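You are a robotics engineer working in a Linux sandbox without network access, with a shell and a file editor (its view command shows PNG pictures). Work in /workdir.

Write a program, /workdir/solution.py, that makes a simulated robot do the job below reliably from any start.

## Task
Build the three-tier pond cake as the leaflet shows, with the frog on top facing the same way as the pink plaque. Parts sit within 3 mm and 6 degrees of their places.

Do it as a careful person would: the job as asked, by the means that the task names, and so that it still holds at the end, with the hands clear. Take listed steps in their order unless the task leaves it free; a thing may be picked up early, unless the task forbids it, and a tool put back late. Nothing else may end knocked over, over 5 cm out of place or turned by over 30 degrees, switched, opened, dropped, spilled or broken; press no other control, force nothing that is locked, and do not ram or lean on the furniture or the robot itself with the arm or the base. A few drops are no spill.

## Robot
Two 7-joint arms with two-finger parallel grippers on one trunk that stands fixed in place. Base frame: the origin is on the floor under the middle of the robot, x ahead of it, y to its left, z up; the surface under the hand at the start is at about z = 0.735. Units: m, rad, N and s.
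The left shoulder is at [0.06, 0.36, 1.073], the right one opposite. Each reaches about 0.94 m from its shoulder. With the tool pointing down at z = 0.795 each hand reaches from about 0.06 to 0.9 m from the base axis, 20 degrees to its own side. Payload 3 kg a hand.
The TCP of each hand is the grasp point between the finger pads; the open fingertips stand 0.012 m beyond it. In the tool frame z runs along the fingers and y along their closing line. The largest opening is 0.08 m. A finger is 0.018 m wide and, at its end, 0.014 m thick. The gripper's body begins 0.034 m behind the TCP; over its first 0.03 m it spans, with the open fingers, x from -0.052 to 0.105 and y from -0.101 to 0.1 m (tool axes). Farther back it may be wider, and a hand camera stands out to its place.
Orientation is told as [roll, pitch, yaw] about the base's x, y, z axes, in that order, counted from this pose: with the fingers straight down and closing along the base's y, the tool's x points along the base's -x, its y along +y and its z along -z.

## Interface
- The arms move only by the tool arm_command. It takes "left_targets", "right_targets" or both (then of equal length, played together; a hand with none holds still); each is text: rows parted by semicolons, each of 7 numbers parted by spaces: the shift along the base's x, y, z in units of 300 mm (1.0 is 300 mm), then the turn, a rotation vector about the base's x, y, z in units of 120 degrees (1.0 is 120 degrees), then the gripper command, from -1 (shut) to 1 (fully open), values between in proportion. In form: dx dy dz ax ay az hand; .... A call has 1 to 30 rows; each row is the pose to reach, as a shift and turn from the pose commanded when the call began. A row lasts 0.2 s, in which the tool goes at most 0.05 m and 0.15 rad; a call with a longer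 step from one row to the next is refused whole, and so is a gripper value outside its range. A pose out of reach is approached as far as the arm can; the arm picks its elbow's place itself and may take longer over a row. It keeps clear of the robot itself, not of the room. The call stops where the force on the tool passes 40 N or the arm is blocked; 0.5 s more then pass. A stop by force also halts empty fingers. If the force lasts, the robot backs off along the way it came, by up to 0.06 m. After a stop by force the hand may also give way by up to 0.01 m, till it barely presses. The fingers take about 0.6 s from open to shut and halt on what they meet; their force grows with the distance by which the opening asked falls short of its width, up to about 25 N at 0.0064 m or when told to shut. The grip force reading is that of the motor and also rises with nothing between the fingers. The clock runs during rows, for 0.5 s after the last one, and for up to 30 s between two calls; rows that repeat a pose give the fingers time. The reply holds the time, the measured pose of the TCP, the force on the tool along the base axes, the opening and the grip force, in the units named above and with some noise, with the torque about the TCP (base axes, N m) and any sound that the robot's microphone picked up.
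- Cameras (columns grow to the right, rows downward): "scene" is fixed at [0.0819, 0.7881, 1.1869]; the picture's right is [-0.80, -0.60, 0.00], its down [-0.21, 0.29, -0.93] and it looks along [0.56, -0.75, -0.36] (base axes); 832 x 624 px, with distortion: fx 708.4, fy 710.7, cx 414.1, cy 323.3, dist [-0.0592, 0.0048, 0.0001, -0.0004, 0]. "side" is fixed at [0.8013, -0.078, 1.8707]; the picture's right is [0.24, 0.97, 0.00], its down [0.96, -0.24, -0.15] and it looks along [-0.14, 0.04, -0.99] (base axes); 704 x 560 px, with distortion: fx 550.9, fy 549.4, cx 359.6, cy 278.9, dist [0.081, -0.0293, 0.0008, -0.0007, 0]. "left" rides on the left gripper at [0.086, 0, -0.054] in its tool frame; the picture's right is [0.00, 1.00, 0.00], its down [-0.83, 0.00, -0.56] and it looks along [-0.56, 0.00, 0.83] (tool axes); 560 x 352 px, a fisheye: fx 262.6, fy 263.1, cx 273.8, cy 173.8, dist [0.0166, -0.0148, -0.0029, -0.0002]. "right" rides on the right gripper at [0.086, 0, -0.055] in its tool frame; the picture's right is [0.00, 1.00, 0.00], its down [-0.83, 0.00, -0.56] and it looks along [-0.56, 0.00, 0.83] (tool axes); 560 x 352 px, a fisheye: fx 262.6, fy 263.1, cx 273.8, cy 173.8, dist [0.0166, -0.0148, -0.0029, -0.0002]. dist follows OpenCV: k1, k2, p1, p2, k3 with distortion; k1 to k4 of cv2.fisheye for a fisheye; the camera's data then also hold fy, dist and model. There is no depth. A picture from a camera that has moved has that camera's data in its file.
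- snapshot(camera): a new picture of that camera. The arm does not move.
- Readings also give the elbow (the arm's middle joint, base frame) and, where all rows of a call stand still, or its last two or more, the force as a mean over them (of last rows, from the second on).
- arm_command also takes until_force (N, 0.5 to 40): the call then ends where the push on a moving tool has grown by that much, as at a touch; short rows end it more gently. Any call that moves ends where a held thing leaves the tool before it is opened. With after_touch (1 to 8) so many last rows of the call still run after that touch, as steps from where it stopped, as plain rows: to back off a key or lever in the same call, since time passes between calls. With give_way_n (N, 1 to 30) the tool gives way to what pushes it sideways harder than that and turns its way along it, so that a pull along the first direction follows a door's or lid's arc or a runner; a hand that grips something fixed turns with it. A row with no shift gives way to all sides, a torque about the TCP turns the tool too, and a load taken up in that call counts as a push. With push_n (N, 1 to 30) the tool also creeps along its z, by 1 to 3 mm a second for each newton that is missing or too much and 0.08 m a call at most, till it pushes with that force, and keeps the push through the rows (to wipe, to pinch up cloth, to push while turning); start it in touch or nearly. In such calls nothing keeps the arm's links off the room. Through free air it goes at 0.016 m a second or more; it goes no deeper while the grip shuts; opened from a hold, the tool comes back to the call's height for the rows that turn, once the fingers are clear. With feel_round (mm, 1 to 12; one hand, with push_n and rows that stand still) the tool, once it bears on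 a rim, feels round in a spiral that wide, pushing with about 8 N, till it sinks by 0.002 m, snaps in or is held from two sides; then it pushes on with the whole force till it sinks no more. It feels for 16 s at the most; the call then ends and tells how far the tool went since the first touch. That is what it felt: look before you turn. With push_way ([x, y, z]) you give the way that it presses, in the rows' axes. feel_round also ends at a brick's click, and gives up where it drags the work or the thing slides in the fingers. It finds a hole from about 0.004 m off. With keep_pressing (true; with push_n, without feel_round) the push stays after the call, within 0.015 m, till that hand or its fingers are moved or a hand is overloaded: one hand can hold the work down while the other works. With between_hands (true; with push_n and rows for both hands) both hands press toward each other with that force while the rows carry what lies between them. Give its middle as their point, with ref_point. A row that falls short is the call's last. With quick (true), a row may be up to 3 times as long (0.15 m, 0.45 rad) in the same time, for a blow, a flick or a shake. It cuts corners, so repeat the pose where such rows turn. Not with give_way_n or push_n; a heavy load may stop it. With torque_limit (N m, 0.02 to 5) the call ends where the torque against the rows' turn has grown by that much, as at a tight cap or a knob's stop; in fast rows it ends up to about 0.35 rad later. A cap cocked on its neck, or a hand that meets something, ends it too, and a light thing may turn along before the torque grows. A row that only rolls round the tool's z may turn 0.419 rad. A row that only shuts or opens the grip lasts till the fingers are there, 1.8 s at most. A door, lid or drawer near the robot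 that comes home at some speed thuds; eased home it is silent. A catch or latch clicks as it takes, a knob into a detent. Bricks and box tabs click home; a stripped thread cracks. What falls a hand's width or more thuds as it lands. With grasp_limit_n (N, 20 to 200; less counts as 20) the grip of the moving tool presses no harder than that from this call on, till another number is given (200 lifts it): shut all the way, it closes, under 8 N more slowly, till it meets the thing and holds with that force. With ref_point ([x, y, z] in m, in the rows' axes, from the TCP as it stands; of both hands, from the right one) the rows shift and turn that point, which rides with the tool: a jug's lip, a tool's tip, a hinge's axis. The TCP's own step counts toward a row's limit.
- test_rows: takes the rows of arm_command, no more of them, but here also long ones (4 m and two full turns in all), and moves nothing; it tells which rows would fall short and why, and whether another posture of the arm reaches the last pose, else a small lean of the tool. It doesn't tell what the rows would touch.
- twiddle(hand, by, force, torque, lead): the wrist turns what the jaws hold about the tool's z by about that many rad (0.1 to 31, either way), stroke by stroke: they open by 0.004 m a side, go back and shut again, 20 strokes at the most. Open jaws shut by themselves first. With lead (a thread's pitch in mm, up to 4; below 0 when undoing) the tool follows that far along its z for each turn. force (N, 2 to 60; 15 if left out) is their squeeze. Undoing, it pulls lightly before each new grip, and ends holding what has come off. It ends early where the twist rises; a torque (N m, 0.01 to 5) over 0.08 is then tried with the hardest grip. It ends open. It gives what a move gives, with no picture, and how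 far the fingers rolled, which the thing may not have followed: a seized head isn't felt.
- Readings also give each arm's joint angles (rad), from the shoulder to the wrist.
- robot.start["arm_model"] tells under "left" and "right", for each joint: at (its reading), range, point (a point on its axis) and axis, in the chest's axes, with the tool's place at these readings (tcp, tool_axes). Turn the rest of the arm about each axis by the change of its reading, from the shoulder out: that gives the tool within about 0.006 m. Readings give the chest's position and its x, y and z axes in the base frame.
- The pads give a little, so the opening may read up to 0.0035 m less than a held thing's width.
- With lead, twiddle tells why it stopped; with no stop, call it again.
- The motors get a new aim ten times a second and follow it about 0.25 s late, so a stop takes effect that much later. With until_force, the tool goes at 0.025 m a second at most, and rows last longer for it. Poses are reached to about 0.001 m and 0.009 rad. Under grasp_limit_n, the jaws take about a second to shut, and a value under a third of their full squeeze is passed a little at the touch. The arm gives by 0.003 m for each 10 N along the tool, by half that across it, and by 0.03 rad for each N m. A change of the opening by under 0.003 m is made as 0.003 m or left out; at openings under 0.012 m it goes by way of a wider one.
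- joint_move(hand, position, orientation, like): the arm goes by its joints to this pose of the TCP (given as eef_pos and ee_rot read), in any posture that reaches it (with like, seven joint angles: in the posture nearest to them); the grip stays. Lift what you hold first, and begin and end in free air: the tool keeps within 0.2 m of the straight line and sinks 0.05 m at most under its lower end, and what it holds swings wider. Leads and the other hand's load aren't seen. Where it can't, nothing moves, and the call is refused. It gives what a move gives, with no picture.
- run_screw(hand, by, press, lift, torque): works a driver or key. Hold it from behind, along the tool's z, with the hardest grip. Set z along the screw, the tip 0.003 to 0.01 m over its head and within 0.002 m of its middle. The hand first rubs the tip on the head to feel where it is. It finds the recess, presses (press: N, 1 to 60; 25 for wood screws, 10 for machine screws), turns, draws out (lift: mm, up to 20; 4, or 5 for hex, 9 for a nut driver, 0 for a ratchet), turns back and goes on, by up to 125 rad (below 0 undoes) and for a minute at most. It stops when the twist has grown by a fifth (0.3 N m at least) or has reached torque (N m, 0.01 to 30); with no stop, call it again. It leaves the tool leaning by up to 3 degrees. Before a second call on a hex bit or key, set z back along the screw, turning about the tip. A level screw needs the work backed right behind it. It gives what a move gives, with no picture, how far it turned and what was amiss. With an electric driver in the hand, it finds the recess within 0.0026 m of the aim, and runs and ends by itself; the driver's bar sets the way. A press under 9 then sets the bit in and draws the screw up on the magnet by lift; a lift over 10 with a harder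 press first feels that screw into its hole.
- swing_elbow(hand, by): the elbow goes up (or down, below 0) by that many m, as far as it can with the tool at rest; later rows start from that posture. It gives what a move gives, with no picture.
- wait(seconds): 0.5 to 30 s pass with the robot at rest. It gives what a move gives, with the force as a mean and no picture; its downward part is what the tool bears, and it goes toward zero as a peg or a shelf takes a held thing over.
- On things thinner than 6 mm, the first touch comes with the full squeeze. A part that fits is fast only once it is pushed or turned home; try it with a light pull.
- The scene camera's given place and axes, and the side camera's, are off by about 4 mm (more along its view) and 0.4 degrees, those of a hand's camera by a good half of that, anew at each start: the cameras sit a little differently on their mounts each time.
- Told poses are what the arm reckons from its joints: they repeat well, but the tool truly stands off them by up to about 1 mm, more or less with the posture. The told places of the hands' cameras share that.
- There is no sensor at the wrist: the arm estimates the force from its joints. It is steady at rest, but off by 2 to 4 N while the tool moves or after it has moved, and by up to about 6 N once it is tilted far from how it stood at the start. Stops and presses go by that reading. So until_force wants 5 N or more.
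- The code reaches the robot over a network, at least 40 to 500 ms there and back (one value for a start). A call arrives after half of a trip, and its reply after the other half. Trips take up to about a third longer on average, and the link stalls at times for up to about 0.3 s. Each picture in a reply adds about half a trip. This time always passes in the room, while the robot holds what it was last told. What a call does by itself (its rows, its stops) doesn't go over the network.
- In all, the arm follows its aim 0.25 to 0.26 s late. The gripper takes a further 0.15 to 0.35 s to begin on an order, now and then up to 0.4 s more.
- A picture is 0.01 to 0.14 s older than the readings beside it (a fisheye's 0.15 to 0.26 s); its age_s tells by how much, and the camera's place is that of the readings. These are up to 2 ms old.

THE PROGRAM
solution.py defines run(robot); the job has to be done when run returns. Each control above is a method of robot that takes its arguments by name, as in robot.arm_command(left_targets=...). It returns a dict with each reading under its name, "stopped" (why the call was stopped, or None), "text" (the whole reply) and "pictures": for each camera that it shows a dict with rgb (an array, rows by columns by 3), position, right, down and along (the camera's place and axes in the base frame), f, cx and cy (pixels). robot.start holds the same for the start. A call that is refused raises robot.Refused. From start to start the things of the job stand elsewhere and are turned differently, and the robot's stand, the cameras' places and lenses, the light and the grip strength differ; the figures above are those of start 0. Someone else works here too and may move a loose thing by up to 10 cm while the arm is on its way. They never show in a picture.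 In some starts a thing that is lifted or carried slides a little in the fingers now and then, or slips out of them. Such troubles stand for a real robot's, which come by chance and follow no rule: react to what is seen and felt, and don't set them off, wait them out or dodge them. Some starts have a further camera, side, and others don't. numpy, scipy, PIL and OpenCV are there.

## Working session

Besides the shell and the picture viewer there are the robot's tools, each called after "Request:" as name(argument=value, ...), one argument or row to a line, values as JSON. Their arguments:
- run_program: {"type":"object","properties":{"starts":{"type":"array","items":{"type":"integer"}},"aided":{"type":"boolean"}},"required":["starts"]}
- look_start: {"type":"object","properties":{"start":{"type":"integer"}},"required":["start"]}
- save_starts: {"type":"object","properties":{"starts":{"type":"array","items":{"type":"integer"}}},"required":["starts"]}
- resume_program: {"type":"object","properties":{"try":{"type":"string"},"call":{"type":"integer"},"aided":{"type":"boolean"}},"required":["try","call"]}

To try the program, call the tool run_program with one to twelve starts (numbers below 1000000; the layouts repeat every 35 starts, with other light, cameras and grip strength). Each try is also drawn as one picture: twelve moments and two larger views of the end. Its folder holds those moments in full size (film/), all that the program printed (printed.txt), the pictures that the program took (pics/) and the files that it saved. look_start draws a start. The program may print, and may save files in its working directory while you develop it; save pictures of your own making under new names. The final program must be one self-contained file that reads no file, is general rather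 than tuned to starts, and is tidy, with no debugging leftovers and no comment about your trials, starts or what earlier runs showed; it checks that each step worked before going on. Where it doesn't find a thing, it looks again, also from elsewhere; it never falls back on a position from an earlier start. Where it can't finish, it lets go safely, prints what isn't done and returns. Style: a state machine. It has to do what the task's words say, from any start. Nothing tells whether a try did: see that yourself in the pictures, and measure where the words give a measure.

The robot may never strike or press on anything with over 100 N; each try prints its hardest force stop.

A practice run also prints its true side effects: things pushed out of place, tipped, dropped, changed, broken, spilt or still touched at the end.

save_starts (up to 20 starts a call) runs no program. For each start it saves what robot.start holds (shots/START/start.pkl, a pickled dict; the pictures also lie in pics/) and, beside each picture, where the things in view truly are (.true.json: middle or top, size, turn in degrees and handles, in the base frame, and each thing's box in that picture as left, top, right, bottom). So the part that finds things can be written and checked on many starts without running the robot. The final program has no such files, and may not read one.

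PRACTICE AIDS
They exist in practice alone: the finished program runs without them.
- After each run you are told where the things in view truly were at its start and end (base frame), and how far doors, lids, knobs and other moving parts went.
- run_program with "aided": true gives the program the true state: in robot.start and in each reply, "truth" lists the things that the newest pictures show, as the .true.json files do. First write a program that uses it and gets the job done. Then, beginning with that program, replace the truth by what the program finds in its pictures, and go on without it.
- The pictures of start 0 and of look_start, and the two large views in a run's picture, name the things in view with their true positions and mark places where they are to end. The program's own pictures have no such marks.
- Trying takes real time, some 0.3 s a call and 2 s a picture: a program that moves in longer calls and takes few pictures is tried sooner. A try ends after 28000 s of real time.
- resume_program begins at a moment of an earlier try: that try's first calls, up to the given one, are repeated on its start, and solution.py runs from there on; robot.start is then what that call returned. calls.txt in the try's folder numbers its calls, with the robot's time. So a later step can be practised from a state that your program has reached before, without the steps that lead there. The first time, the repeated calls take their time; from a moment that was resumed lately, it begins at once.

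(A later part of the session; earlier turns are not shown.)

```bash
cd /workdir && cat src/g_world.py
```

```text
# ---------------------------------------------------------------- what stands where

CELL = 2 * MM
MAP_CORNER, MAP_SIZE = np.array([0.1, -0.8]), (560, 800)

# The table's top and the furniture round it, as seen from the racks, which are screwed to the table.
TABLE_X, TABLE_Y = (-0.235, 0.335), (-0.28, 0.77)
WALL_HEIGHT, SHELF_HEIGHT, TROLLEY_HEIGHT = 3.0, 0.29, 0.1
SEATED_SHIFT, SEATED_TURN = 2.8 * MM, 4 * DEG


class Terrain:
    """How high things stand over each spot."""

    def __init__(self, heights, things=()):
        self.spread = {0: heights.copy()}
        for thing in things:
            points = apply(thing.pose, thing.kind.shape.skin)
            np.maximum.at(self.spread[0], self._cells(points), points[:, 2].astype(np.float32))

    @staticmethod
    def _cells(points):
        return tuple(np.clip(((points[..., k] - MAP_CORNER[k]) / CELL).astype(int), 0, MAP_SIZE[k] - 1) for k in (0, 1))

    def with_things(self, things):
        return Terrain(self.spread[0], things)

    def top(self, points, radius=CELL):
        """The greatest height within the radius of each point."""
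        steps = int(np.ceil(radius / CELL))
        if steps not in self.spread:
            squares = int(np.ceil(steps * 0.41))
            wider = cv2.dilate(self.spread[0], None, iterations=squares)
            self.spread[steps] = cv2.dilate(wider, cv2.getStructuringElement(cv2.MORPH_CROSS, (3, 3)),
                                            iterations=steps - squares)
        return self.spread[steps][self._cells(points)]

    def under(self, points, radius, height):
        """For each set of points, whether all within the radius lies at least this far under them."""
        return (points[..., 2] - self.top(points, radius) > height).all(-1)

    @cached_property
    def low(self):
        """The terrain without the wall."""
        return Terrain(np.where(self.spread[0] < WALL_HEIGHT, self.spread[0], np.float32(TABLE_Z)))


def map_points(stride=1):
    x, y = ((np.arange(0, size, stride) + 0.5) * CELL + corner for size, corner in zip(MAP_SIZE, MAP_CORNER))
    return grid(x, y, [TABLE_Z])[:, :, 0]


def peaks(heat, points, apart, least):
    """The points at the heat's peaks, the highest first."""
    heat = heat.copy()
    while heat.max() > least:
        point = points.reshape(-1, 3)[heat.argmax()]
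        heat[np.linalg.norm(points[..., :2] - point[:2], axis=-1) < apart] = 0
        yield point


def resting_freedoms(thing, spread=3 * MM):
    """How a thing that rests on a level surface may differ from its pose."""
    turns = [pivot(axis, thing.middle, 8 * DEG) for axis in (UP, thing.pose[:3, 2])[:1 + thing.lying]]
    return slides([spread, spread, 0.02 * MM]) + turns


def spins(kind, step):
    """Turns of a part about its axis, to either side, that cover all its looks."""
    count = max(round(kind.repeat / step), 1)
    return (np.arange(count) - count // 2) * kind.repeat / count


def resting_poses(kind, point):
    """For each way in which a part can rest on a level surface, its poses with its middle over this point."""
    middle = np.mean(kind.body)
    ways = [(0, middle, [0]), (90, kind.width / 2, np.arange(0, 360, 15)), (180, kind.body[1] - middle, [0])]
    for lean, height, yaws in ways[:3 if kind.topples else 1]:
        turns = spins(kind, (15 if len(yaws) == 1 else 45 if kind.keyed else 90) * DEG)
        axes = [euler("ZYZ", yaw * DEG, lean * DEG, spin) for yaw in yaws for spin in turns]
        yield [frame(point + UP * height - a[:, 2] * middle, a) for a in axes]


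def at_rest(part):
    """The part as it comes to rest on the table when it is let go just over it."""
    poses = [pose for way in resting_poses(part.kind, np.r_[part.middle[:2], TABLE_Z]) for pose in way]
    return Thing(part.kind, max(poses, key=lambda pose: (pose[:3, :3] * part.pose[:3, :3]).sum(0) @ (1, 1, 50)))


def alike(part, other, shift, angle):
    """Whether two poses of a part agree as far as gripping and seating it goes."""
    columns = [0, 2] if part.kind.keyed else [2]
    return (np.linalg.norm(part.middle - other.middle) < shift
            and (part.pose[:3, columns] * other.pose[:3, columns]).sum(0).min() > np.cos(angle))


def best_spin(views, kind, pose, shifts):
    """The pose turned about its own axis, and shifted, to where it fits best."""
    turned = [pose @ standing(0, 0, 0, spin) for spin in spins(kind, 9 * DEG)]
    return search(views, kind.shape, turned, shifts, 1.0)[0][1]


def in_sight(view, points, cover):
    seen = view.shows(points)
    for thing in cover:
        seen &= ~thing.hides(view.eye, points)
    return seen


def colour_share(view, part, cover):
    """How much of what the view shows of a part has its colour; where it is dazzlingly bright, that can't be told."""
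    points = apply(part.pose, part.kind.shape.hull)
    pixels = view.project(points[in_sight(view, points, cover)])
    found = view.sample(view.colour(part.kind.colour), pixels)
    return found.sum() / (np.maximum(found, view.sample(view.rgb, pixels).max(1) < 250).sum() + 1e-6)


def find_fixture(views, kind, around, yaws, reach):
    """A large thing whose foot is within this reach of a point; None where the views don't show it."""
    poses = [standing(*(around + shift)[:2], TABLE_Z, yaw) for shift in square(reach, 0.05) for yaw in yaws]
    matches = []
    for _, pose in search(views, kind.shape, poses, square(0.025, 0.004), 2.0, rough=False)[:3]:
        pose = refine(views, kind.shape, pose, resting_freedoms(Thing(kind, pose), 0.005), reaches=(5, 4, 3, 2, 1.5, 1))
        matches.append(judge(views, kind.shape, pose, blur=2.0))
    best = max(matches, key=lambda match: match.quality)
    return Thing(kind, best.pose) if best.quality > kind.least else None


def find_cake(views):
    """The large cake, as far as views from afar tell how it stands."""
    points = map_points(4) + UP * 0.07
    teal = sum(view.sample(view.colour(CAKE.colour), view.project(points)) for view in views)
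    teal = ndimage.uniform_filter(teal, 19)
    return find_fixture(views, CAKE, points.reshape(-1, 3)[teal.argmax()], np.arange(0, 360, 15) * DEG, 0)


def turn_cake(views, pose):
    """The cake's pose by the pattern of its holes, which tells where its front with the plaque is."""
    def fits(yaw):
        return [search([view], CAKE.shape, [standing(*pose[:3, 3], yaw)], square(0.014, 0.002), 1.5, rough=False)[0]
                for view in views]

    best = max((fits(yaw) for yaw in np.arange(0, 360, 4) * DEG), key=lambda found: sum(score for score, _ in found))
    return np.median([found for _, found in best], 0)


def find_in_hand(view, part, firm, cover):
    """Where a held part is. It has its known pose, at least in the firm direction, unless it has clearly slid."""
    kind, tcp, axes = part.kind, view.tool[:3, 3], view.tool[:3, :3]
    spin = pivot(part.pose[:3, 2], part.middle, 4 * DEG)
    snug = (slides([0.7 * MM, 0.7 * MM, 0.1 * MM], np.c_[np.cross(axes[:, 1], firm), axes[:, 1], firm])
            + pivots([0.3 * DEG, 0.6 * DEG, 0.3 * DEG], tcp, axes) + [spin])
    loose = slides([3 * MM, 0.7 * MM, 3 * MM], axes) + pivots([0.5 * DEG, 6 * DEG, 0.5 * DEG], tcp, axes) + [spin]
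    leaned = [motion([pivot(axes[:, 1], tcp, DEG)], [lean]) @ part.pose for lean in range(-20, 21, 5)]
    slid = search([view], kind.shape, leaned, square(0.012, 1 * MM, axes.T[::2]), 1.2, rough=False)[0][1]
    same, moved = (judge([view], kind.shape, refine([view], kind.shape, pose, freedoms, cover), cover)
                   for pose, freedoms in ((part.pose, snug), (slid, loose)))
    return moved if moved.quality > 1.15 * same.quality + 0.05 else same


class World:
    """What the pictures have shown so far."""

    def __init__(self, cake, racks, leaflet):
        self.cake, self.racks, self.leaflet = cake, racks, leaflet
        self.parts = []
        self.seats = [Seat(step, kind, carrier, standing(x * MM, y * MM, foot * MM))
                      for step, kind, carrier, places, foot in STEPS for x, y in places]
        self._furnish()

    def _furnish(self):
        x, y = self.on_table(map_points())
        self.furniture = Terrain(np.float32(TABLE_Z + np.select(
            [y < TABLE_Y[0], x > TABLE_X[1], y > TABLE_Y[1] + 0.03], [WALL_HEIGHT, SHELF_HEIGHT, TROLLEY_HEIGHT])))

    def refit_fixtures(self, views):
        for thing in (self.racks, self.leaflet):
            thing.pose = refine(views, thing.kind.shape, thing.pose, resting_freedoms(thing), [self.cake], (4, 3, 2, 1.5, 1))
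        self._furnish()

    def on_table(self, points):
        return np.moveaxis(apply(np.linalg.inv(self.racks.pose), points)[..., :2], -1, 0)

    def over_table(self, points, margin):
        x, y = self.on_table(points)
        return (x > TABLE_X[0] + margin) & (x < TABLE_X[1] - margin) & (y > TABLE_Y[0] + margin) & (y < TABLE_Y[1] - margin)

    def raster(self, rows, columns):
        """Points on the floor all over the table in front of the leaflet, in a winding order."""
        x, y = ((np.arange(count) + 0.5) / count * (last - first) + first
                for count, (first, last) in ((rows, (TABLE_X[0], TABLE_X[1] - 0.05)), (columns, TABLE_Y)))
        points = apply(self.racks.pose, grid(y, x, [0])[:, :, 0][..., [1, 0, 2]])
        points[1::2] = points[1::2, ::-1]
        points[..., 2] = self.floor().top(points)
        return points.reshape(-1, 3)[self.terrain().top(points).ravel() < points[..., 2].ravel() + 0.07]

    def things(self, but=()):
        return [thing for thing in [self.cake, self.racks, self.leaflet] + self.parts if thing not in but]

    def terrain(self, but=()):
        return self.furniture.with_things(self.things(but))

    def terrain_unseen(self):
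        """The terrain if the missing parts may stand anywhere."""
        tallest = max((kind.shape.hull[:, 2].max() + 6 * MM for kind in PARTS if self.missing(kind)), default=0)
        return Terrain(np.maximum(self.terrain().spread[0], np.float32(TABLE_Z + tallest)))

    def floor(self):
        """The surfaces on which a loose part may rest."""
        return self.furniture.with_things([self.racks, self.cake] + [part for part in self.parts if part.kind is MIDDLE_TIER])

    def seated(self):
        return [seat.part for seat in self.seats if seat.part]

    def loose(self, kind):
        return [part for part in self.parts if part.kind is kind and part not in self.seated()]

    def missing(self, kind):
        return sum(seat.kind is kind for seat in self.seats) - sum(part.kind is kind for part in self.parts)

    def seat_pose(self, seat):
        return (self.racks if seat.carrier is RACKS else self.cake).pose @ seat.place

    def in_seat(self, seat, pose):
        """The right pose in a seat that is nearest to the given one."""
        right = self.seat_pose(seat)
        spin = yaw_of(np.linalg.inv(right) @ pose)
        return right @ standing(0, 0, 0, round(spin / seat.kind.repeat) * seat.kind.repeat if seat.kind.keyed else spin)

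    def carrier(self, seat):
        return next((thing for thing in [self.cake, self.racks] + self.seated() if thing.kind is seat.carrier), None)

    def open_seats(self):
        """The seats of the first step that isn't done, once all parts that sit right have been counted in."""
        for seat in self.seats:
            for part in self.loose(seat.kind) if self.carrier(seat) else ():
                right = Thing(seat.kind, self.in_seat(seat, part.pose))
                if not seat.part and alike(part, right, SEATED_SHIFT, SEATED_TURN):
                    seat.part, part.pose = part, right.pose
        empty = [seat for seat in self.seats if not seat.part]
        return [seat for seat in empty if seat.step == empty[0].step]

    def forget(self, part):
        self.parts.remove(part)
        for seat in self.seats:
            if seat.part is part:
                seat.part = None

    def shows(self, view, thing):
        """Whether the view would show enough of the thing to tell if it is there."""
        return judge([view], thing.kind.shape, thing.pose, self.things(but=[thing])).shown > 0.3

    def confirm(self, view, part, reach):
        """Where the view shows a part that should be within this reach of its known pose."""
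        kind, cover = part.kind, self.things(but=[part])
        turned = [part.pose @ standing(0, 0, 0, spin) for spin in spins(kind, 15 * DEG)]
        pose = search([view], kind.shape, turned, square(reach, 1 * MM), 1.2)[0][1]
        pose = best_spin([view], kind, pose, square(1.5 * MM, 0.75 * MM))
        return judge([view], kind.shape, refine([view], kind.shape, pose, resting_freedoms(Thing(kind, pose)), cover), cover)

    def move_carrier(self, carrier, pose):
        """Moves the racks, or the cake with all that sits on it, so that this carrier has the pose."""
        change = pose @ np.linalg.inv(carrier.pose)
        for thing in [carrier] if carrier is self.racks else [self.cake] + self.seated():
            thing.pose = at_height(change @ thing.pose, thing.pose[2, 3])

    def refit(self, view, carrier):
        """Moves a seat's carrier to where the view shows it; False if it isn't there."""
        shape, cover = carrier.kind.shape, self.things(but=[carrier])
        if judge([view], shape, carrier.pose, cover).shown < 0.15:
            return True
        freedoms = slides([1 * MM, 1 * MM, 0.2 * MM]) + [pivot(UP, carrier.middle, 0.3 * DEG)]
        starts = carrier.pose, search([view], shape, [carrier.pose], square(5 * MM, 1 * MM), 1.2, rough=False)[0][1]
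        near, far = (judge([view], shape, refine([view], shape, pose, freedoms, cover), cover) for pose in starts)
        match = far if far.quality > near.quality + 0.1 else near
        if match.quality < carrier.kind.least / 2:
            return False
        self.move_carrier(carrier, match.pose)
        return True

    def _unexplained(self, view):
        """A mask of the pixels that show no known thing, but for the bare tops of the racks and the cake."""
        mask = view.valid.copy()
        view.fill(mask, apply(self.cake.pose, CAKE.shape.hull), 0)
        view.fill(mask, apply(self.cake.pose, circle(36)[0] * 0.104 + UP * 0.07), 1)
        for thing in (self.cake, self.racks):
            for pixel in Trace(view, thing.kind.shape, thing.pose).pixels:
                cv2.circle(mask, np.round(pixel).astype(int), 4, 0, -1)
        for thing in [self.leaflet] + self.parts:
            view.fill(mask, apply(thing.pose, thing.kind.shape.hull), 0)
        return mask * view.valid

    def spots(self, views, kind):
        """The places on the floor where the views show something new of a part's colour, the likeliest first."""
        points = map_points(2)
        points[..., 2] = self.floor().top(points)
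        usable = self.over_table(points, 0.005) & (points[..., 2] < TABLE_Z + 0.2)
        lifted = points[usable] + UP * (0.025 if kind.topples and kind is not BULRUSH else 0.8 * kind.grip)
        total, weights = 0, 0.1
        for view in views:
            free, pixels = self._unexplained(view), view.project(lifted)
            cue = view.colour(kind.colour) * (3 * view.busy if kind.colour == "white" else 1)
            weight = view.sample(free, pixels) * (0.25 / np.linalg.norm(lifted - view.eye, axis=-1)) ** 4
            total, weights = total + weight * view.sample(cue, pixels), weights + weight
        heat = np.zeros(usable.shape)
        heat[usable] = total / weights
        heat = ndimage.gaussian_filter(heat, max(kind.width, 0.02) / (8 * CELL)) * usable
        return list(itertools.islice(peaks(heat, points, max(0.025, 0.6 * kind.width), 0.06), 25))

    def clear_views(self, views, spot, distance, height=0.03):
        """The views that show the room up to this height over a spot from within this distance, the nearest first."""
        room = spot + grid([-0.012, 0, 0.012], [-0.012, 0, 0.012], [0.015, height]).reshape(-1, 3)
        near = sorted(views, key=lambda view: np.linalg.norm(view.eye - spot))
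        return [view for view in near if np.linalg.norm(view.eye - spot - UP * 0.02) < distance
                and in_sight(view, room, [self.cake, self.leaflet] + self.parts).mean() > 0.8]

    def taken(self, spot):
        return any(gap(part.middle, spot) < part.kind.width / 2 + 0.004 and abs(part.middle[2] - spot[2]) < 0.06
                   for part in self.parts)

    def rack_seats(self, kind):
        """The racks' holes that take this kind of part."""
        places = PILLAR_RACK_HOLES if kind is PILLAR else RACK_HOLES if kind.body[0] >= kind.pin and kind.topples else ()
        return [Seat(0, kind, RACKS, standing(x * MM, y * MM, RACK_HEIGHT * MM - kind.pin)) for x, y in places]

    def identify(self, view, kind, spot, but=()):
        """The best match for a part of this kind near a spot, however it rests."""
        floor, cover, shape = self.floor(), self.things(but), kind.shape
        seats = self.rack_seats(kind) + [seat for seat in self.seats if seat.kind is kind and not seat.part]
        in_holes = [pose for pose in map(self.seat_pose, seats) if gap(pose[:3, 3], spot) < 0.04]
        poses, reach = list(in_holes), 0.012 + kind.width / 4 + 0.02 * (not kind.topples)
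        shifts = square(reach, max(np.linalg.norm(view.eye - spot) / 120, reach / 16))
        for z in {TABLE_Z, round(float(spot[2]), 3)}:
            for way in resting_poses(kind, np.r_[spot[:2], z]):
                poses += [pose for _, pose in search([view], shape, way, shifts, 1.2)[:2 + len(way) // 20]]
        best = Match(None, 0, 0)
        for index, pose in enumerate(poses):
            pose = best_spin([view], kind, pose, square(2 * MM, 1 * MM))
            part = Thing(kind, refine([view], shape, pose, resting_freedoms(Thing(kind, pose)), cover))
            match = judge([view], shape, part.pose, cover)
            in_hole = index < len(in_holes) and gap(part.pose[:3, 3], in_holes[index][:3, 3]) < 4 * MM
            match = match._replace(quality=match.quality * (1.1 if in_hole else np.interp(part.pose[2, 2], (-1, 0, 1), (0.75, 0.92, 1))))
            if (match.shown > 0.4 and match.quality > best.quality and (in_hole or rests_on(floor, part))
                    and colour_share(view, part, cover) > 0.4
                    and not any(overlap(part, other) for other in self.parts if other not in but)):
                best = match
        return best


def rests_on(floor, part):
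    """Whether the part neither floats over the floor nor is sunk in it."""
    points = apply(part.pose, part.kind.shape.hull)
    over = points[:, 2] - floor.top(points)
    return over.min() < 5 * MM and np.mean(over < -4 * MM) < 0.15


def overlap(part, other):
    """Whether the part's middle lies in the other's body."""
    x, y, z = apply(np.linalg.inv(other.pose), part.middle[None])[0]
    low, high = other.kind.body
    return np.hypot(x, y) < other.kind.width / 2 + part.kind.width / 4 and low - 6 * MM < z < high + 3 * MM
```

```bash
cd /workdir && cat src/h_plan.py
```

```text
# ---------------------------------------------------------------- room to move

# The hand in its tool frame.
FINGER = Shape([block((-9, 9), (0, 14), (-6, 12)), block((-10, 10), (4, 20), (-16, -6)),
                block((-11, 11), (8, 26), (-34, -16))]).surface(5 * MM)
PALM = Shape([block((-22, 22), (-102, 102), (-110, -34)), block((-52, -22), (-25, 25), (-82, -43)),
              block((75, 112), (-15, 15), (-82, -50)), block((22, 80), (-8, 8), (-105, -65))]).surface(9 * MM)
CUFF = Shape([drum(50, -170, -105), block((-25, 25), (-95, 95), (-170, -105))]).surface(18 * MM)
CAMERA = np.array([0.086, 0, -0.054])
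CAMERA_SIGHT = np.array([-np.sin(22 * DEG), 0, np.cos(22 * DEG)])
TRUNK_X = 0.2
PARKED = {"left": frame((0.38, 0.50, 1.12), tool_axes(0, 0)), "right": frame((0.40, -0.36, 1.12), tool_axes(0, 0))}
OTHER = dict(zip(HANDS, HANDS[::-1]))
BALL_RADII = np.array([0.06, 0.065, 0.06, 0.05, 0.065, 0.065, 0.13])


def fingers(opening):
    one = FINGER + (0, opening / 2, 0)
    return np.r_[one, one * (1, -1, 1)]


def arm_balls(hand, links):
    """The middles of the balls that cover an arm from its wrist to its elbow."""
    along, outward = links.fore_axes[..., 0], SIDE[hand] * links.fore_axes[..., 1]
    return np.stack([links.flange, links.wrist, links.wrist + 0.07 * outward, links.wrist + 0.06 * outward - 0.12 * along,
                     (2 * links.wrist + links.elbow) / 3, (links.wrist + 2 * links.elbow) / 3, links.elbow], -2)


def outer_points(hand, links):
    """Points along the whole of an arm and its hand."""
    return np.concatenate([arm_balls(hand, links), apply(links.tool, grid([0.02], [-0.07, 0.07], [-0.06])[0, :, 0])], -2)


def blocked_sight(terrain, eyes, point):
    """From which of these eyes something stands in the way to the point."""
    line = point + np.linspace(0.1, 0.9, 24)[:, None] * (eyes[..., None, :] - point)
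    return (line[..., 2] < terrain.top(line)).any(-1)


class Space:
    """The room that an arm has while the other is parked. Only the fingers may come near the target."""

    def __init__(self, hand, terrain, target=None):
        self.hand, self.others = hand, terrain
        self.terrain = terrain.with_things([target]) if target else terrain
        other = OTHER[hand]
        self.parked = outer_points(other, links_at(other, angles_for(other, PARKED[other])[0]))

    def _arm_clear(self, angles):
        links = links_at(self.hand, angles)
        balls = arm_balls(self.hand, links)
        clear = (balls[:, :3, 0] > TRUNK_X).all(1)
        for ball, radius in zip(balls.swapaxes(0, 1), BALL_RADII):
            clear &= ball[:, 2] - radius > self.terrain.top(ball, radius + 0.02)
        apart = np.linalg.norm(outer_points(self.hand, links)[:, :, None] - self.parked, axis=-1)
        return clear & (apart.min((1, 2)) > 0.17)

    def hand_clear(self, tools, opening, beside=0.0):
        """Which of the tool frames leave the hand its least gaps to all things, and so much more beside them."""
        clear = np.ones(len(tools), bool)
        for terrain, points, radius, height in ((self.others, fingers(opening), 2 * MM, 1.2 * MM),
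                                                (self.terrain, CUFF, 14 * MM, 8 * MM), (self.terrain, PALM, 6 * MM, 3 * MM)):
            clear[clear] = terrain.under(apply(tools[clear], points), radius + beside, height)
        return clear

    def rate(self, tools, opening, watched=None):
        """How awkward each tool frame is for working at the watched point; infinite where it won't do."""
        angles, fit = angles_for(self.hand, tools)
        if fit.any():
            fit[fit] = self._arm_clear(angles[fit])
            fit[fit] = self.hand_clear(tools[fit], opening)
        costs = np.full(len(tools), np.inf)
        if fit.any():
            tools, angles = tools[fit], angles[fit]
            raised, reached = angles_for(self.hand, shifted(tools, UP * 0.12))
            reached &= (abs(raised - angles).max(1) < 0.9) & self._arm_clear(raised)
            _, rise, dip, roll, bend, twist = angles.T
            posture = (0.2 * abs(roll) + 0.05 * abs(twist) + 0.5 * (bend < 0.5) + 3 * np.maximum(0.7 - rise - dip, 0)
                       + 4 * np.maximum(-SIDE[self.hand] * tools[:, 1, 3] - 0.1, 0))
            cramped = sum(cost * ~self.hand_clear(tools, opening, beside * MM) for beside, cost in ((2, 1.5), (6, 0.4), (12, 0.4)))
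            eyes = apply(tools, CAMERA[None])[:, 0] + UP * HOVER
            blind = 0 if watched is None else 2 * blocked_sight(self.others, eyes, watched)
            costs[fit] = np.where(reached, posture + cramped + blind, np.inf)
        return costs

    def passable(self, first, last, opening, load):
        """Whether the arm's joints may go straight from the first angles to the last, with these points in the hand."""
        angles = np.linspace(first, last, int(abs(last - first).max() / 0.05) + 3)
        tools = links_at(self.hand, angles).tool
        return (self._arm_clear(angles).all() and self.hand_clear(tools, opening).all()
                and self.terrain.low.under(apply(tools, np.r_[load, fingers(opening), PALM]), 18 * MM, 15 * MM).all())

    def route(self, start, goal, opening, load):
        """The arm's angles along a way from over the start to over the goal."""
        for bends in ((0, 0), (0, 1), (1, 0), (1, 1), (2, 2)):
            for rise in (0, 0.03, 0.06, 0.1, 0.14, 0.19, 0.25, 0.32):
                level = min(start[2, 3], goal[2, 3]) + rise
                ends = [at_height(end, max(end[2, 3], level)) for end in (start, goal)]
                ways = [self._inward(end)[:bend + 1] for end, bend in zip(ends, bends)]
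                angles, reached = angles_for(self.hand, np.array(ways[0] + ways[1][:2][::-1]))
                if reached[1:].all() and all(self.passable(*leg, opening, load) for leg in zip(angles, angles[1:])):
                    return ends, angles
        raise Trouble(f"there is no free way for the {self.hand} arm")

    def _inward(self, tool):
        """The tool frame, one that is drawn toward the middle of the arm's range, and that middle."""
        middle = frame((0.5, SIDE[self.hand] * 0.22, 1.08), tool_axes(0, 0))
        return [tool, shifted(tool, 0.12 * unit((middle - tool)[:3, 3] * (1, 1, 0))), middle]


# ---------------------------------------------------------------- plans

YAWS = np.arange(24) * 15 * DEG
SPINS = frame(rotation=euler("Z", YAWS))
TILTS = np.array([0, -12, 12, -24, 22, 29, -36, 36, -44, 42, -50, -56]) * DEG
HOVER = 0.045
SHALLOW = 0.006
MOST_SET_DOWNS = 3
GRIP_PLAYS = (0.012, 0.006)
SKEWS = np.array([0, 15, -15, 30, -30, 45, -45, 90]) * DEG


@dataclass
class Move:
    """Taking a part with the tool at one frame and letting it go at another: at a seat, or on the table."""
    cost: float
    hand: str
    part: Thing
    pick: np.ndarray
    place: np.ndarray
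    opening: float
    seat: Seat = None


def tilt_cost(tilt):
    return abs(tilt) * (1.5 if tilt > 0 else 1.0)


def grips(part, skew):
    """The width between the jaws, and the ways to take the part: where along its axis, and how far short of it."""
    kind = part.kind
    low, high = kind.body
    if abs(skew) > 1:
        return high, [(high / 2, 0)]
    if part.upright:
        return kind.width, [(kind.grip, 0), (max(kind.grip, high - 0.011), SHALLOW)]
    if part.lying and not skew:
        return kind.width, [(kind.grip, 0), (low + 0.008, 0)]
    return kind.width * np.cos(skew) + (high - low) * abs(np.sin(skew)), [((low + high) / 2, 0)]


def picks(space, part, skews=(0,)):
    """Batches of tool frames round the part, with their costs and the opening. A skew grips a lying part askew."""
    axis = part.pose[:3, 2]
    if part.lying:
        bearings = bearing_of(axis) + np.array([[0], [np.pi]])
    else:
        bearings = [YAWS + bearing_of(part.pose[:3, 0] if part.kind.keyed else part.middle - SHOULDERS[space.hand])]
    for tilt, skew, yaws in itertools.product(TILTS, skews if part.lying else (0,), bearings):
        width, ways = grips(part, skew)
        lowest = space.others.top(part.middle) + 0.012 * np.cos(tilt) + 0.009 * abs(np.sin(tilt)) + 2 * MM
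        for (place, short), play in itertools.product(ways, GRIP_PLAYS):
            point = part.pose[:3, 3] + axis * place
            tools = frame(np.r_[point[:2], max(point[2], lowest)], tool_axes(yaws + skew, tilt)) @ frame(-UP * short)
            costs = space.rate(tools, width + play, part.middle + UP * part.kind.width / 2)
            if width + play <= WIDE and np.isfinite(costs).any():
                yield tools, costs + tilt_cost(tilt) + 2 * abs(skew) + 200 * (GRIP_PLAYS[0] - play + short), width + play
                break


def follow(tool, planned, part):
    """The tool frame moved along with a part from its planned pose to its present one."""
    column = 2 if part.lying else 0
    before, after = (bearing_of(thing.pose[:3, column]) for thing in (planned, part))
    rotation = turn(UP * (after - before) * (part.lying or part.kind.keyed))
    return frame(part.middle + rotation @ (tool[:3, 3] - planned.middle), rotation @ tool[:3, :3])


def centred(grip, kind):
    """A part's pose in the tool's frame once the jaws have pushed its axis into their middle plane."""
    axis, point = grip[:3, 2], grip[:3, 3] + kind.grip * grip[:3, 2]
    rotation = turn(np.cross(axis, unit(axis * (1, 0, 1)))) @ grip[:3, :3]
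    return frame(point * (1, 0, 1) - kind.grip * rotation[:, 2], rotation)


def seat_places(space, seat, goal, hold):
    """The tool's frames, and their costs, that put a part held like this into its seat, for each turn of it."""
    tools = goal @ SPINS @ hold
    return tools, space.rate(tools, seat.kind.width + GRIP_PLAYS[0], goal[:3, 3] + UP * (seat.kind.pin + 4 * MM))


def allowed_turns(kind):
    """Which of the 24 turns of a part leave it right for its seat."""
    return np.cos(2 * np.pi * YAWS / kind.repeat) > 0.9999 if kind.keyed else np.ones(len(YAWS), bool)


class Planner:
    """Chooses grips, places and viewpoints. The luck in its choices keeps it from repeating a plan that has failed."""

    def __init__(self, world, arms, luck=0.0, seed=0):
        self.world, self.arms, self.luck, self.random = world, arms, luck, np.random.default_rng(seed)

    def _spaces(self, part, but):
        terrain = self.world.terrain(but=[but])
        return [Space(hand, terrain, part) for hand in HANDS]

    def _extra(self, hand, shape):
        return self.luck * self.random.random(shape) + 0.2 * self.arms[hand].at(PARKED[hand], 0.01, 0.1)

    def direct(self, part, seats, stands_for=None):
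        """For each of these seats to which the part can go straight, the best move."""
        best = {}
        for space in self._spaces(part, stands_for or part):
            for tools, costs, opening in picks(space, part):
                hold = np.linalg.inv(part.pose) @ tools[0]
                allowed = allowed_turns(part.kind)[np.arange(len(YAWS)) - np.arange(len(tools))[:, None]]
                for seat in seats:
                    least = best[seat].cost if seat in best else np.inf
                    if hold[2, 2] < -0.35 and costs.min() < least:
                        places, place_costs = seat_places(space, seat, self.world.seat_pose(seat), hold)
                        total = np.where(allowed, costs[:, None] + place_costs + self._extra(space.hand, allowed.shape), np.inf)
                        pick, place = np.unravel_index(total.argmin(), total.shape)
                        if total[pick, place] < least:
                            best[seat] = Move(total[pick, place], space.hand, part, tools[pick], places[place], opening, seat)
        return best

    def free_spots(self, part):
        """The roomiest spots of the table."""
        points = map_points(2)
        bare = self.world.terrain(but=[part]).top(points) < TABLE_Z + 1 * MM
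        room = ndimage.distance_transform_edt(bare) * 2 * CELL
        handy = np.minimum(room, 0.1) - 0.2 * np.hypot(points[..., 0] - 0.55, abs(points[..., 1]) - 0.25)
        usable = self.world.over_table(points, 0.04 + part.kind.width / 2) & (room > 0.02 + part.kind.width / 2)
        return list(itertools.islice(peaks((handy + 1) * usable, points, 0.07, 0), 10))

    def set_downs(self, space, part, tool, opening, spots):
        """Ways to put a part, held by the tool at this frame, on the table: cost, tool frame and the part as it will rest."""
        kind, grip = part.kind, np.linalg.inv(tool) @ part.pose
        now = np.arcsin(np.clip(-tool[2, 0], -1, 1))
        for spot, tilt in itertools.product(spots, np.r_[now, TILTS[abs(TILTS - now) > 1]]):
            tools = frame(rotation=tool_axes(YAWS[::2], tilt))
            pose = tools[0] @ grip
            if 0.27 < abs(pose[2, 2]) < 0.99 or not kind.topples and pose[2, 2] < 0.99:
                continue
            low = min(apply(pose, kind.shape.hull)[:, 2].min() + kind.fringe * (abs(pose[2, 2]) < 0.5),
                      apply(tools[0], fingers(opening))[:, 2].min() - 2 * MM)
            middles = apply(tools @ grip, UP[None] * np.mean(kind.body))[:, 0]
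            tools = shifted(tools, spot - middles * (1, 1, 0) - UP * low)
            costs = space.rate(tools, opening, spot + UP * 0.02) + tilt_cost(tilt)
            for index in np.argsort(costs)[:np.isfinite(costs).sum()]:
                yield costs[index], tools[index], at_rest(Thing(kind, tools[index] @ grip))

    def _table_moves(self, part):
        """Moves that put the part on a free spot, each with the part as it will rest there."""
        spots = self.free_spots(part)
        options = [(costs.min(), space, tools[costs.argmin()], opening) for space in self._spaces(part, part)
                   for tools, costs, opening in picks(space, part, SKEWS)]
        options.sort(key=lambda option: option[0] + self._extra(option[1].hand, ()))
        for pick_cost, space, pick, opening in options:
            for cost, place, rested in self.set_downs(Space(space.hand, space.others), part, pick, opening, spots):
                yield Move(pick_cost + cost, space.hand, part, pick, place, opening), rested

    def by_the_rack(self, part, seats):
        """A move that stands a lying part up in a hole from where it can go straight to a seat, or None."""
        world = self.world
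        holes = [hole for hole in world.rack_seats(part.kind) if not world.taken(world.seat_pose(hole)[:3, 3])]
        moves = sorted(self.direct(part, holes).values(), key=lambda move: move.cost) if part.lying else ()
        return next((move for move in moves if self.direct(Thing(part.kind, world.seat_pose(move.seat)), seats, part)), None)

    def by_the_table(self, part, seats):
        """A move to the table from where the part can go straight to one of the seats, or None."""
        tried, found = [], []
        for move, rested in self._table_moves(part):
            if not rested.upside_down and not any(alike(rested, other, 0.02, 25 * DEG) for other in tried):
                tried.append(rested)
                onward = [other.cost for other in self.direct(rested, seats, stands_for=part).values()]
                found += [(move.cost + min(onward) + rested.upright, move)] if onward else []
            if len(found) > 3 or len(tried) > 40:
                break
        return min(found, key=lambda item: item[0])[1] if found else None

    def aside(self, part):
        """A move of the part to a free spot elsewhere, or None. If it can be helped, it won't be upside down there."""
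        spare = None
        for move, rested in self._table_moves(part):
            if gap(rested.middle, part.middle) > 0.06 or part.upside_down and not rested.upside_down:
                if not rested.upside_down:
                    return move
                spare = spare or move
        return spare

    def _shared_out(self, parts, seats):
        """The direct moves with which most of the parts get a seat each; the nearest seats are left for the others."""
        options = [self.direct(part, [seat for seat in seats if seat.kind is part.kind]) for part in parts]
        spare = [100 + 100 * self.world.seat_pose(seat)[0, 3] for seat in seats]
        costs = [[moves[seat].cost if seat in moves else cost + 100 * (seat.kind is not part.kind)
                  for seat, cost in zip(seats, spare)] for part, moves in zip(parts, options)]
        return [options[row][seats[column]] for row, column in zip(*linear_sum_assignment(costs)) if costs[row][column] < 100]

    def _detour(self, part, seats):
        """A first move for a part that can't go straight to any of the seats, or None."""
        seats = [seat for seat in seats if seat.kind is part.kind]
        move = self.by_the_rack(part, seats) or self.by_the_table(part, seats)
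        if not move and part.lying:
            move = self.by_the_table(part, self.world.rack_seats(part.kind))
        return move or (self.aside(part) if part.upside_down else None)

    def _gets_boxed_in(self, part):
        """Whether no hand will get at the part where it is, once the cake has grown."""
        world = self.world
        step = next(seat.step for seat in world.seats if seat.kind is part.kind)
        built = [Thing(seat.kind, world.seat_pose(seat)) for seat in world.seats if seat.step <= step]
        terrain = world.furniture.with_things([world.cake, world.racks, world.leaflet] + built)
        return not any(next(picks(Space(hand, terrain, part), part, SKEWS), None) for hand in HANDS)

    def rescue(self):
        """A move that takes a part away from the cake's side while that is still possible, or None."""
        near = [part for kind in PARTS for part in self.world.loose(kind)
                if part.pose[2, 3] < TABLE_Z + 0.04 and gap(part.middle, self.world.cake.middle) < 0.2]
        return next(filter(None, (self.aside(part) for part in near if self._gets_boxed_in(part))), None)

    def next_move(self, seats):
        """A move toward filling one of these seats. The hardest go first, while the cake has most room."""
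        parts = [part for kind in PARTS if any(seat.kind is kind for seat in seats) for part in self.world.loose(kind)]
        moves = self._shared_out(parts, seats)
        stuck = [part for part in parts if all(move.part is not part for move in moves)]
        for part in stuck:
            if not (part.upright and moves) and part.set_downs < 2 * MOST_SET_DOWNS and (move := self._detour(part, seats)):
                return move
        if moves:
            return max(moves, key=lambda move: move.cost + 5 * (not move.part.upright) - 4 * self._extra(move.hand, ()))
        others = [other for kind in PARTS for other in self.world.loose(kind) if other not in parts]
        near = [other for other in others if any(gap(other.middle, part.middle) < 0.2 for part in parts)]
        near.sort(key=lambda other: min(gap(other.middle, part.middle) for part in parts))
        fresh = sorted((part for part in parts + near if part.set_downs < MOST_SET_DOWNS), key=lambda part: part.set_downs)
        return next(filter(None, map(self.aside, fresh)), None)

    def viewpoint(self, point, distance, terrain, sights, hands=HANDS, yaw=None):
        """The hand and the tool frame from which to look at a point from about this distance, or None."""
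        yaws, tilts, farther = grid(YAWS, np.array([0, -15, 15, 28]) * DEG, [1, 1.15, 1.3]).reshape(-1, 3).T
        axes = tool_axes(yaws, tilts)
        eyes = point - (distance * farther)[:, None] * (axes @ CAMERA_SIGHT)
        tools, best = frame(eyes - axes @ CAMERA, axes), (np.inf, None)
        hidden = np.any([blocked_sight(sights, eyes, point + shift) for shift in square(0.01, 0.01)[::2]], 0)
        for hand in hands:
            turned = abs(wrap(yaws - (yaw_of(self.arms[hand].tool) + np.pi if yaw is None else yaw)))
            costs = (abs(tilts) * 2 + (farther - 1) * 5 + turned * (0.2 if yaw is None else 1.5) + 3 * self._extra(hand, len(tools))
                     + np.where(hidden, np.inf, 0) + 4 * max(-SIDE[hand] * point[1], 0))
            space = Space(hand, terrain)
            for some in np.array_split(np.argsort(costs), 8):
                if costs[some[0]] < best[0]:
                    total = costs[some] + space.rate(tools[some], WIDE)
                    best = min(best, (total.min(), (hand, tools[some[total.argmin()]])), key=lambda item: item[0])
        return best[1]
```

```bash
cd /workdir && cat src/f_arm.py src/e_parts.py
```

```text
# ---------------------------------------------------------------- arms

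# An arm is always used with its elbow up. Its six angles are then: the bearing of its plane, the rise of
# the upper arm, the dip of the forearm, and the wrist's roll, bend and twist.
SHOULDERS = {"left": np.array([0.06, 0.36, 1.073]), "right": np.array([0.06, -0.36, 1.073])}
SIDE = {"left": 1, "right": -1}
UPPER_ARM, FOREARM, WRIST_OFFSET, HAND_LENGTH = 0.3266, 0.3928, 0.088, 0.207
UPPER_KINK, FORE_KINK = 14.6 * DEG, 12.1 * DEG
TWIST_RANGE = (-3.48, 1.91)
HAND_TO_TOOL = np.array([[0.0, 0, 1], [0, 1, 0], [-1, 0, 0]])
WIDE = 0.08
Links = namedtuple("Links", "elbow wrist fore_axes flange tool")


def reach_to(hand, wrist):
    """The first three angles that put the wrist there, and its distance from the shoulder."""
    line = wrist - SHOULDERS[hand]
    stretch = np.linalg.norm(line, axis=-1)
    slope = np.arcsin(line[..., 2] / stretch)
    rise, dip = (np.arccos(np.clip((a * a + stretch ** 2 - b * b) / (2 * a * stretch), -1, 1))
                 for a, b in ((UPPER_ARM, FOREARM), (FOREARM, UPPER_ARM)))
    return np.arctan2(line[..., 1], line[..., 0]), rise + slope, dip - slope, stretch


def angles_for(hand, tools):
    """The arm's angles at these tool frames, and whether it gets there with room to spare."""
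    along, across, front = (axis[..., None, :] for axis in np.moveaxis(tools[..., :3, :3] @ HAND_TO_TOOL.T, -1, 0))
    flange = tools[..., None, :3, 3] - HAND_LENGTH * along

    def solve(twist):
        out = front * np.cos(twist)[..., None] - across * np.sin(twist)[..., None]
        hinge = np.cross(out, along)
        bearing, rise, dip, stretch = reach_to(hand, flange - WRIST_OFFSET * out)
        forearm = heading(bearing) * np.cos(dip + FORE_KINK)[..., None] - UP * np.sin(dip + FORE_KINK)[..., None]
        level = heading(bearing + np.pi / 2)
        roll = np.arctan2(dot(np.cross(level, hinge), forearm), dot(level, hinge))
        bend = np.arctan2(dot(forearm, out), dot(forearm, along))
        return np.stack(np.broadcast_arrays(bearing, rise, dip, roll, bend, twist), -1), dot(forearm, hinge), stretch

    twists = SIDE[hand] * np.linspace(*TWIST_RANGE, 28)
    angles, skew, _ = solve(twists)
    roots = (skew[..., 1:] * skew[..., :-1] <= 0) & (angles[..., 1:, 4] > -0.6)
    best = np.where(roots, abs(angles[..., 1:, 3]), 9).argmin(-1)[..., None]
    before, after = (abs(np.take_along_axis(skew, best + k, -1)) for k in (0, 1))
    angles, _, stretch = solve(twists[best] + (twists[1] - twists[0]) * before / (before + after + 1e-12))
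    angles, stretch = angles[..., 0, :], stretch[..., 0]
    roll, bend = abs(angles[..., 3]), angles[..., 4]
    return angles, (roots.any(-1) & (stretch > 0.23) & (stretch < 0.714) & (bend > -0.4) & (bend < 2.8)
                    & (roll < np.where(bend > 0.3, 2.3, 0.5)))


def links_at(hand, angles):
    bearing, rise, dip, roll, bend, twist = np.moveaxis(angles, -1, 0)
    elbow = SHOULDERS[hand] + UPPER_ARM * euler("ZY", bearing, -rise)[..., 0]
    wrist = elbow + FOREARM * euler("ZY", bearing, dip)[..., 0]
    fore_axes = euler("ZYX", bearing, dip + FORE_KINK, roll)
    flange = wrist + WRIST_OFFSET * (fore_axes @ euler("Y", bend))[..., 2]
    axes = fore_axes @ euler("YX", bend, -twist) @ HAND_TO_TOOL
    return Links(elbow, wrist, fore_axes, flange, frame(flange + HAND_LENGTH * axes[..., 2], axes))


def joints_of(hand, angles):
    """The robot's seven joint angles for the arm's six."""
    bearing, rise, dip, roll, bend, twist = angles
    side = SIDE[hand]
    return [float(q) for q in (-side * bearing, np.pi / 2 - rise - UPPER_KINK, 0, rise + dip + UPPER_KINK + FORE_KINK,
                               -side * roll, bend, side * twist)]


def told_pose(picture):
    u, _, v = np.linalg.svd(np.array([picture["right"], picture["down"], picture["along"]], float).T)
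    return frame(picture["position"], u @ v)


def way_between(first, last):
    """The shift and the rotation vector from one frame to another."""
    return last[:3, 3] - first[:3, 3], Rotation.from_matrix(last[:3, :3] @ first[:3, :3].T).as_rotvec()


class Arm:
    """An arm with its gripper and its camera. Its rows count from its aim, the pose last commanded."""

    def __init__(self, robot, hand):
        self.robot, self.hand = robot, hand
        self._read(robot.start)
        self.aim, self.asked = self.tool, WIDE
        self.camera = np.linalg.inv(self.tool) @ told_pose(robot.start["pictures"][hand])

    def _read(self, reply):
        roll, pitch, yaw = reply[f"{self.hand}_ee_rot"]
        self.tool = frame(reply[f"{self.hand}_eef_pos"], tool_axes(yaw, -pitch, roll))
        self.opening = reply[f"{self.hand}_opening"]
        self.stopped = reply.get("stopped")
        self.still = True

    def at(self, tool, shift, angle):
        way = way_between(self.tool, tool)
        return np.linalg.norm(way[0]) < shift and np.linalg.norm(way[1]) < angle

    def _rows(self, tool, step=0.04, rest=1, **options):
        """Moves straight to the tool frame; False where the robot stopped on the way."""
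        shift, vector = way_between(self.aim, tool)
        count = min(int(max(np.linalg.norm(shift) / step, np.linalg.norm(vector) / 0.12)) + 1, 30 - rest)
        way, jaws = np.r_[shift / 0.3, vector / (120 * DEG)], np.clip(self.asked / 0.04 - 1, -1, 1)
        rows = (np.r_[way * min(k / count, 1), jaws] for k in range(1, count + rest + 1))
        text = ";".join(" ".join(f"{number:.5f}" for number in row) for row in rows)
        self._read(self.robot.arm_command(**{f"{self.hand}_targets": text}, **options))
        share = np.clip((self.tool - self.aim)[:3, 3] @ shift / (shift @ shift + 1e-12), 0, 1) if self.stopped else 1
        aim = frame(self.aim[:3, 3] + share * shift, turn(share * vector) @ self.aim[:3, :3])
        self.aim = aim if self.at(aim, 3 * MM, 0.03) else self.tool
        return not self.stopped

    def _check(self, tool):
        if self.stopped or not self.at(tool, 0.008, 0.06):
            raise Trouble(f"the {self.hand} arm did not get there: {self.stopped or 'it fell short'}")

    def go(self, tool, step=0.04):
        """Moves straight through free air."""
        if not self.at(tool, 0.001, 0.01):
            self._rows(tool, step)
            self._check(tool)

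    def swing(self, first, last):
        """Moves its joints evenly from the first angles to the last, in pieces that the robot accepts."""
        tools = links_at(self.hand, np.linspace(first, last, 15)).tool
        path = tools[:, :3, 3]
        if self.at(tools[-1], 0.002, 0.02):
            return
        if min(path[0, 2], path[-1, 2]) - path[:, 2].min() < 0.03 and abs(path - np.linspace(path[0], path[-1], 15)).max() < 0.12:
            try:
                return self.jump(last)
            except self.robot.Refused:
                if abs(last - first).max() < 0.4:
                    raise
        self.swing(first, (first + last) / 2)
        self.swing((first + last) / 2, last)

    def jump(self, angles):
        """Moves through free air by its joints."""
        tool = links_at(self.hand, angles).tool
        orientation = Rotation.from_matrix(tool[:3, :3] @ tool_axes(0, 0)).as_euler("xyz")
        self._read(self.robot.joint_move(hand=self.hand, position=tool[:3, 3].tolist(), orientation=orientation.tolist(),
                                         like=joints_of(self.hand, angles)))
        self.aim, self.still = tool if self.at(tool, 3 * MM, 0.03) else self.tool, False
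        self._check(tool)

    def settle(self, tool):
        """Moves straight to the tool frame as exactly as it can."""
        if not self.at(tool, 0.5 * MM, 0.008) and self._rows(tool, 0.02) and not self.at(tool, 1.2 * MM, 0.015):
            self.aim = self.tool
            self._rows(tool)
        self._check(tool)

    def feel_to(self, tool, force, step):
        """Moves gently toward the tool frame; False where it met something first."""
        return self._rows(tool, step, rest=0, until_force=force)

    def set_jaws(self, opening):
        self.asked = opening
        self._rows(self.aim, rest=2, grasp_limit_n=20)

    def look(self):
        if not self.still:
            self._read(self.robot.wait(seconds=0.5))
        return View(self.robot.snapshot(camera=self.hand)["pictures"][self.hand], self)


# ---------------------------------------------------------------- the parts (in millimetres, z from the foot, x to the front)

def sleeves(places, height, outer, inner):
    return [mark for at in places for mark in (disc(outer, height, at), disc(inner, height - 1, at, 0.5))]


def egg_pair(x, y, z, half):
    return [solid("egg", (x, side * y, z), half) for side in (1, -1)]


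def lily_shape(scale):
    petals = [solid("egg", (*(radius * scale * heading(angle))[:2], 25.3 + height * scale),
                    (8.8 * scale, 3.4 * scale, 1.1), euler("ZY", angle, -rise * DEG))
              for count, first, radius, height, rise in ((10, 0, 10.9, 3.5, 31), (8, 0, 8.1, 6, 54), (6, 17, 4.4, 7.4, 72))
              for angle in (first + np.arange(count) * 360 / count) * DEG]
    base = 12.7 * scale
    return Shape([drum(2.2, 0, 16), drum(base - 2.2, 16, 18, weight=0), disc(base - 2.2, 16, weight=0.5),
                  drum(base, 17.8, 25.2, weight=0.7), solid("egg", (0, 0, 31.7), np.array([3.2, 3.2, 2.3]) * scale)] + petals)


def outer_holes(*angles):
    return 88 * heading(np.array(angles) * DEG)[:, :2]


PILLAR_HOLES = ring_of(4, 42.5, 45 * DEG)
TIER_HOLES = ring_of(4, 42)
RACK_HOLES = grid([-64, 0, 64], [-96, -32, 32, 96]).reshape(-1, 2)
PILLAR_RACK_HOLES = grid([-105], [480, 536, 592, 648]).reshape(-1, 2)
RACK_HEIGHT = 21
LEAFLET_LEAN = euler("Y", 30 * DEG)


@dataclass(eq=False)
class Kind:
    """A kind of thing. The lengths are in metres."""
    name: str
    shape: Shape
    least: float             # the quality of a fit from which it counts as seen
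    colour: str = ""
    width: float = 0.0       # of its body, where it is gripped
    body: tuple = (0, 0)     # from where to where along its axis it is that wide
    grip: float = 0.0        # the TCP's place on its axis
    pin: float = 0.0         # how far it sinks into its seat
    repeat: float = 0.0      # the turn about its axis after which it looks the same; 0 where it is round
    keyed: bool = False      # whether its turn matters at its seat
    topples: bool = True
    sight: float = 0.36      # the distance up to which a picture tells how it lies
    fringe: float = 0.0      # how far soft tips stand out from its body


CAKE = Kind("large cake", Shape(
    [drum(126, 0, 8, weight=0.3), drum(108.9, 8, 69.6, weight=0.3), drum(104, 8, 70.5, weight=0)]
    + sleeves(PILLAR_HOLES, 71.7, 8.1, 4.8)
    + sleeves(outer_holes(0, 50, -50, 100, -100, 148, -148, 180), 71.7, 5.6, 2.4)), 0.25, "teal")
RACKS = Kind("racks", Shape(
    [block((-86, 86), (-118, 118), (0, 20)), block((-123, -87), (459, 669), (0, 20))]
    + [block((x - 11, x + 11), (y - 11, y + 11), (0, 2), 0.2) for x, y in ((-97, 0), (97, 0), (-134, 564), (-76, 564))]
    + [disc(3.1, 20.1, at) for at in RACK_HOLES] + [disc(5.2, 20.1, at) for at in PILLAR_RACK_HOLES]), 0.3)
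LEAFLET = Kind("leaflet", Shape(
    [solid("block", LEAFLET_LEAN @ (0, 0, 149) + (0, 0, 2.8), (0.3, 210, 149), LEAFLET_LEAN)]), 0.4)

PILLAR = Kind("pillar", Shape(
    [drum(4.2, 0, 16), drum(10.3, 16, 18, weight=0.6), drum(9.2, 18, 57.8, weight=0.6), drum(10, 57.8, 59.1, weight=0),
     disc(10.3, 57.8, weight=0.5), disc(10.4, 60.6), disc(5.6, 60.6, weight=0.4), disc(4.2, 59.3)]),
    0.5, "white", 0.020, (0.016, 0.061), 0.045, 0.016)
BULRUSH = Kind("bulrush", Shape(
    [drum(2.2, 0, 16, weight=0.5), drum(5.8, 16, 16.9), drum(1.7, 16.9, 47), drum(6.3, 47, 73.4),
     drum(2.9, 42.8, 77.5, weight=0.5)]),
    0.5, "brown", 0.013, (0.043, 0.077), 0.062, 0.015)
PINK_LILY = Kind("pink lily", lily_shape(1), 0.38, "pink", 0.027, (0.016, 0.039), 0.035, 0.016, 180 * DEG,
                 sight=0.21, fringe=0.0055)
YELLOW_LILY = replace(PINK_LILY, name="yellow lily", colour="yellow")
WHITE_LILY = Kind("white lily", lily_shape(0.8), 0.27, "white", 0.022, (0.016, 0.037), 0.035, 0.016, 180 * DEG,
                  sight=0.19, fringe=0.0043)
MIDDLE_TIER = Kind("middle tier", Shape(
    [drum(66.6, 10.5, 14, weight=0.3), drum(58.8, 14, 54.5, weight=0.5), drum(11, 54.5, 89.2), drum(3.8, 89.2, 104.6)]
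    + [drum(4.2, 0, 10.5, at, 0) for at in PILLAR_HOLES] + sleeves(TIER_HOLES, 56, 5.4, 2.4)),
    0.4, "white", 0.022, (0.055, 0.089), 0.080, 0.010, 90 * DEG, keyed=True, topples=False)
SMALL_TIER = Kind("small tier", Shape(
    [drum(27.8, 0, 2.2, weight=0.15), drum(25.6, 2.2, 34.3), drum(24, 34.3, 35.5, weight=0), drum(3.8, 35.5, 48.2),
     disc(2.6, 50.4, weight=0.5)]),
    0.42, "pink", 0.055, (0, 0.036), 0.025, 0.015)
LILY_PAD = Kind("lily pad", Shape(
    [drum(24, 0, 2.3, weight=0), disc(25.4, 0, weight=0.5), disc(26.1, 14.6, weight=0.7), disc(24, 14.7, weight=0.7),
     disc(23.7, 2.5, weight=0.5), disc(4.4, 3.1), disc(4.4, 0)]),
    0.55, "green", 0.053, (0, 0.015), 0.015, 0.015)
FROG = Kind("frog", Shape(
    [solid("egg", (-0.3, 0, 10.8), (13.2, 14.1, 12.4)), solid("egg", (3.5, 0, 26.4), (11.6, 13.2, 7.6)),
     solid("egg", (11.3, 0, 11), (1.4, 8.4, 8.3))]
    + egg_pair(-1.6, 13.5, 7, (9.3, 4.4, 6.9)) + egg_pair(13.4, 11.1, 1.9, (4.4, 3.3, 2.8))
    + egg_pair(4.3, 7.4, 34.8, [4.7] * 3) + egg_pair(6.2, 7.4, 35.2, [3.9] * 3) + egg_pair(8.8, 7.4, 35.1, [1.8] * 3)),
    0.38, "green", 0.031, (0, 0.039), 0.030, 0.012, 360 * DEG, keyed=True)
PARTS = (MIDDLE_TIER, SMALL_TIER, LILY_PAD, FROG, BULRUSH, PINK_LILY, YELLOW_LILY, PILLAR, WHITE_LILY)

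# The leaflet: the step, the part, what it is set on, its places on the cake and the height of its foot.
STEPS = (
    (2, PILLAR, CAKE, PILLAR_HOLES, 56),
    (3, BULRUSH, CAKE, outer_holes(148, 180, -148), 57),
    (4, PINK_LILY, CAKE, outer_holes(0, 100, -100), 56),
    (4, YELLOW_LILY, CAKE, outer_holes(50, -50), 56),
    (5, MIDDLE_TIER, CAKE, [(0, 0)], 106.5),
    (6, WHITE_LILY, MIDDLE_TIER, TIER_HOLES, 146.5),
    (7, SMALL_TIER, MIDDLE_TIER, [(0, 0)], 196.5),
    (8, LILY_PAD, SMALL_TIER, [(0, 0)], 232.5),
    (9, FROG, LILY_PAD, [(0, 0)], 235.5),
)


@dataclass(eq=False)
class Thing:
    kind: Kind
    pose: np.ndarray
    set_downs: int = 0       # how often it has been put back on the table

    @property
    def middle(self):
        """The middle of its body."""
        return self.pose[:3, 3] + self.pose[:3, 2] * np.mean(self.kind.body)

    @property
    def upright(self):
        return self.pose[2, 2] > 0.7

    @property
    def lying(self):
        return abs(self.pose[2, 2]) <= 0.7

    @property
    def upside_down(self):
        return self.pose[2, 2] < -0.7

    def hides(self, eye, points):
        """Which of the points lie behind it, seen from the eye."""
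        local = apply(np.linalg.inv(self.pose), np.vstack([eye, points]))
        eye, points = local[0], local[1:]
        middle, radius = self.kind.shape.ball
        hidden = np.linalg.norm(np.cross(unit(points - eye), middle - eye), axis=1) < radius
        if hidden.any():
            hidden[hidden] = self.kind.shape.hides(eye, points[hidden])
        return hidden


@dataclass(eq=False)
class Seat:
    """A place on the cake, and the part that has been seen to sit there."""
    step: int
    kind: Kind
    carrier: Kind
    place: np.ndarray
    part: Thing = None
```

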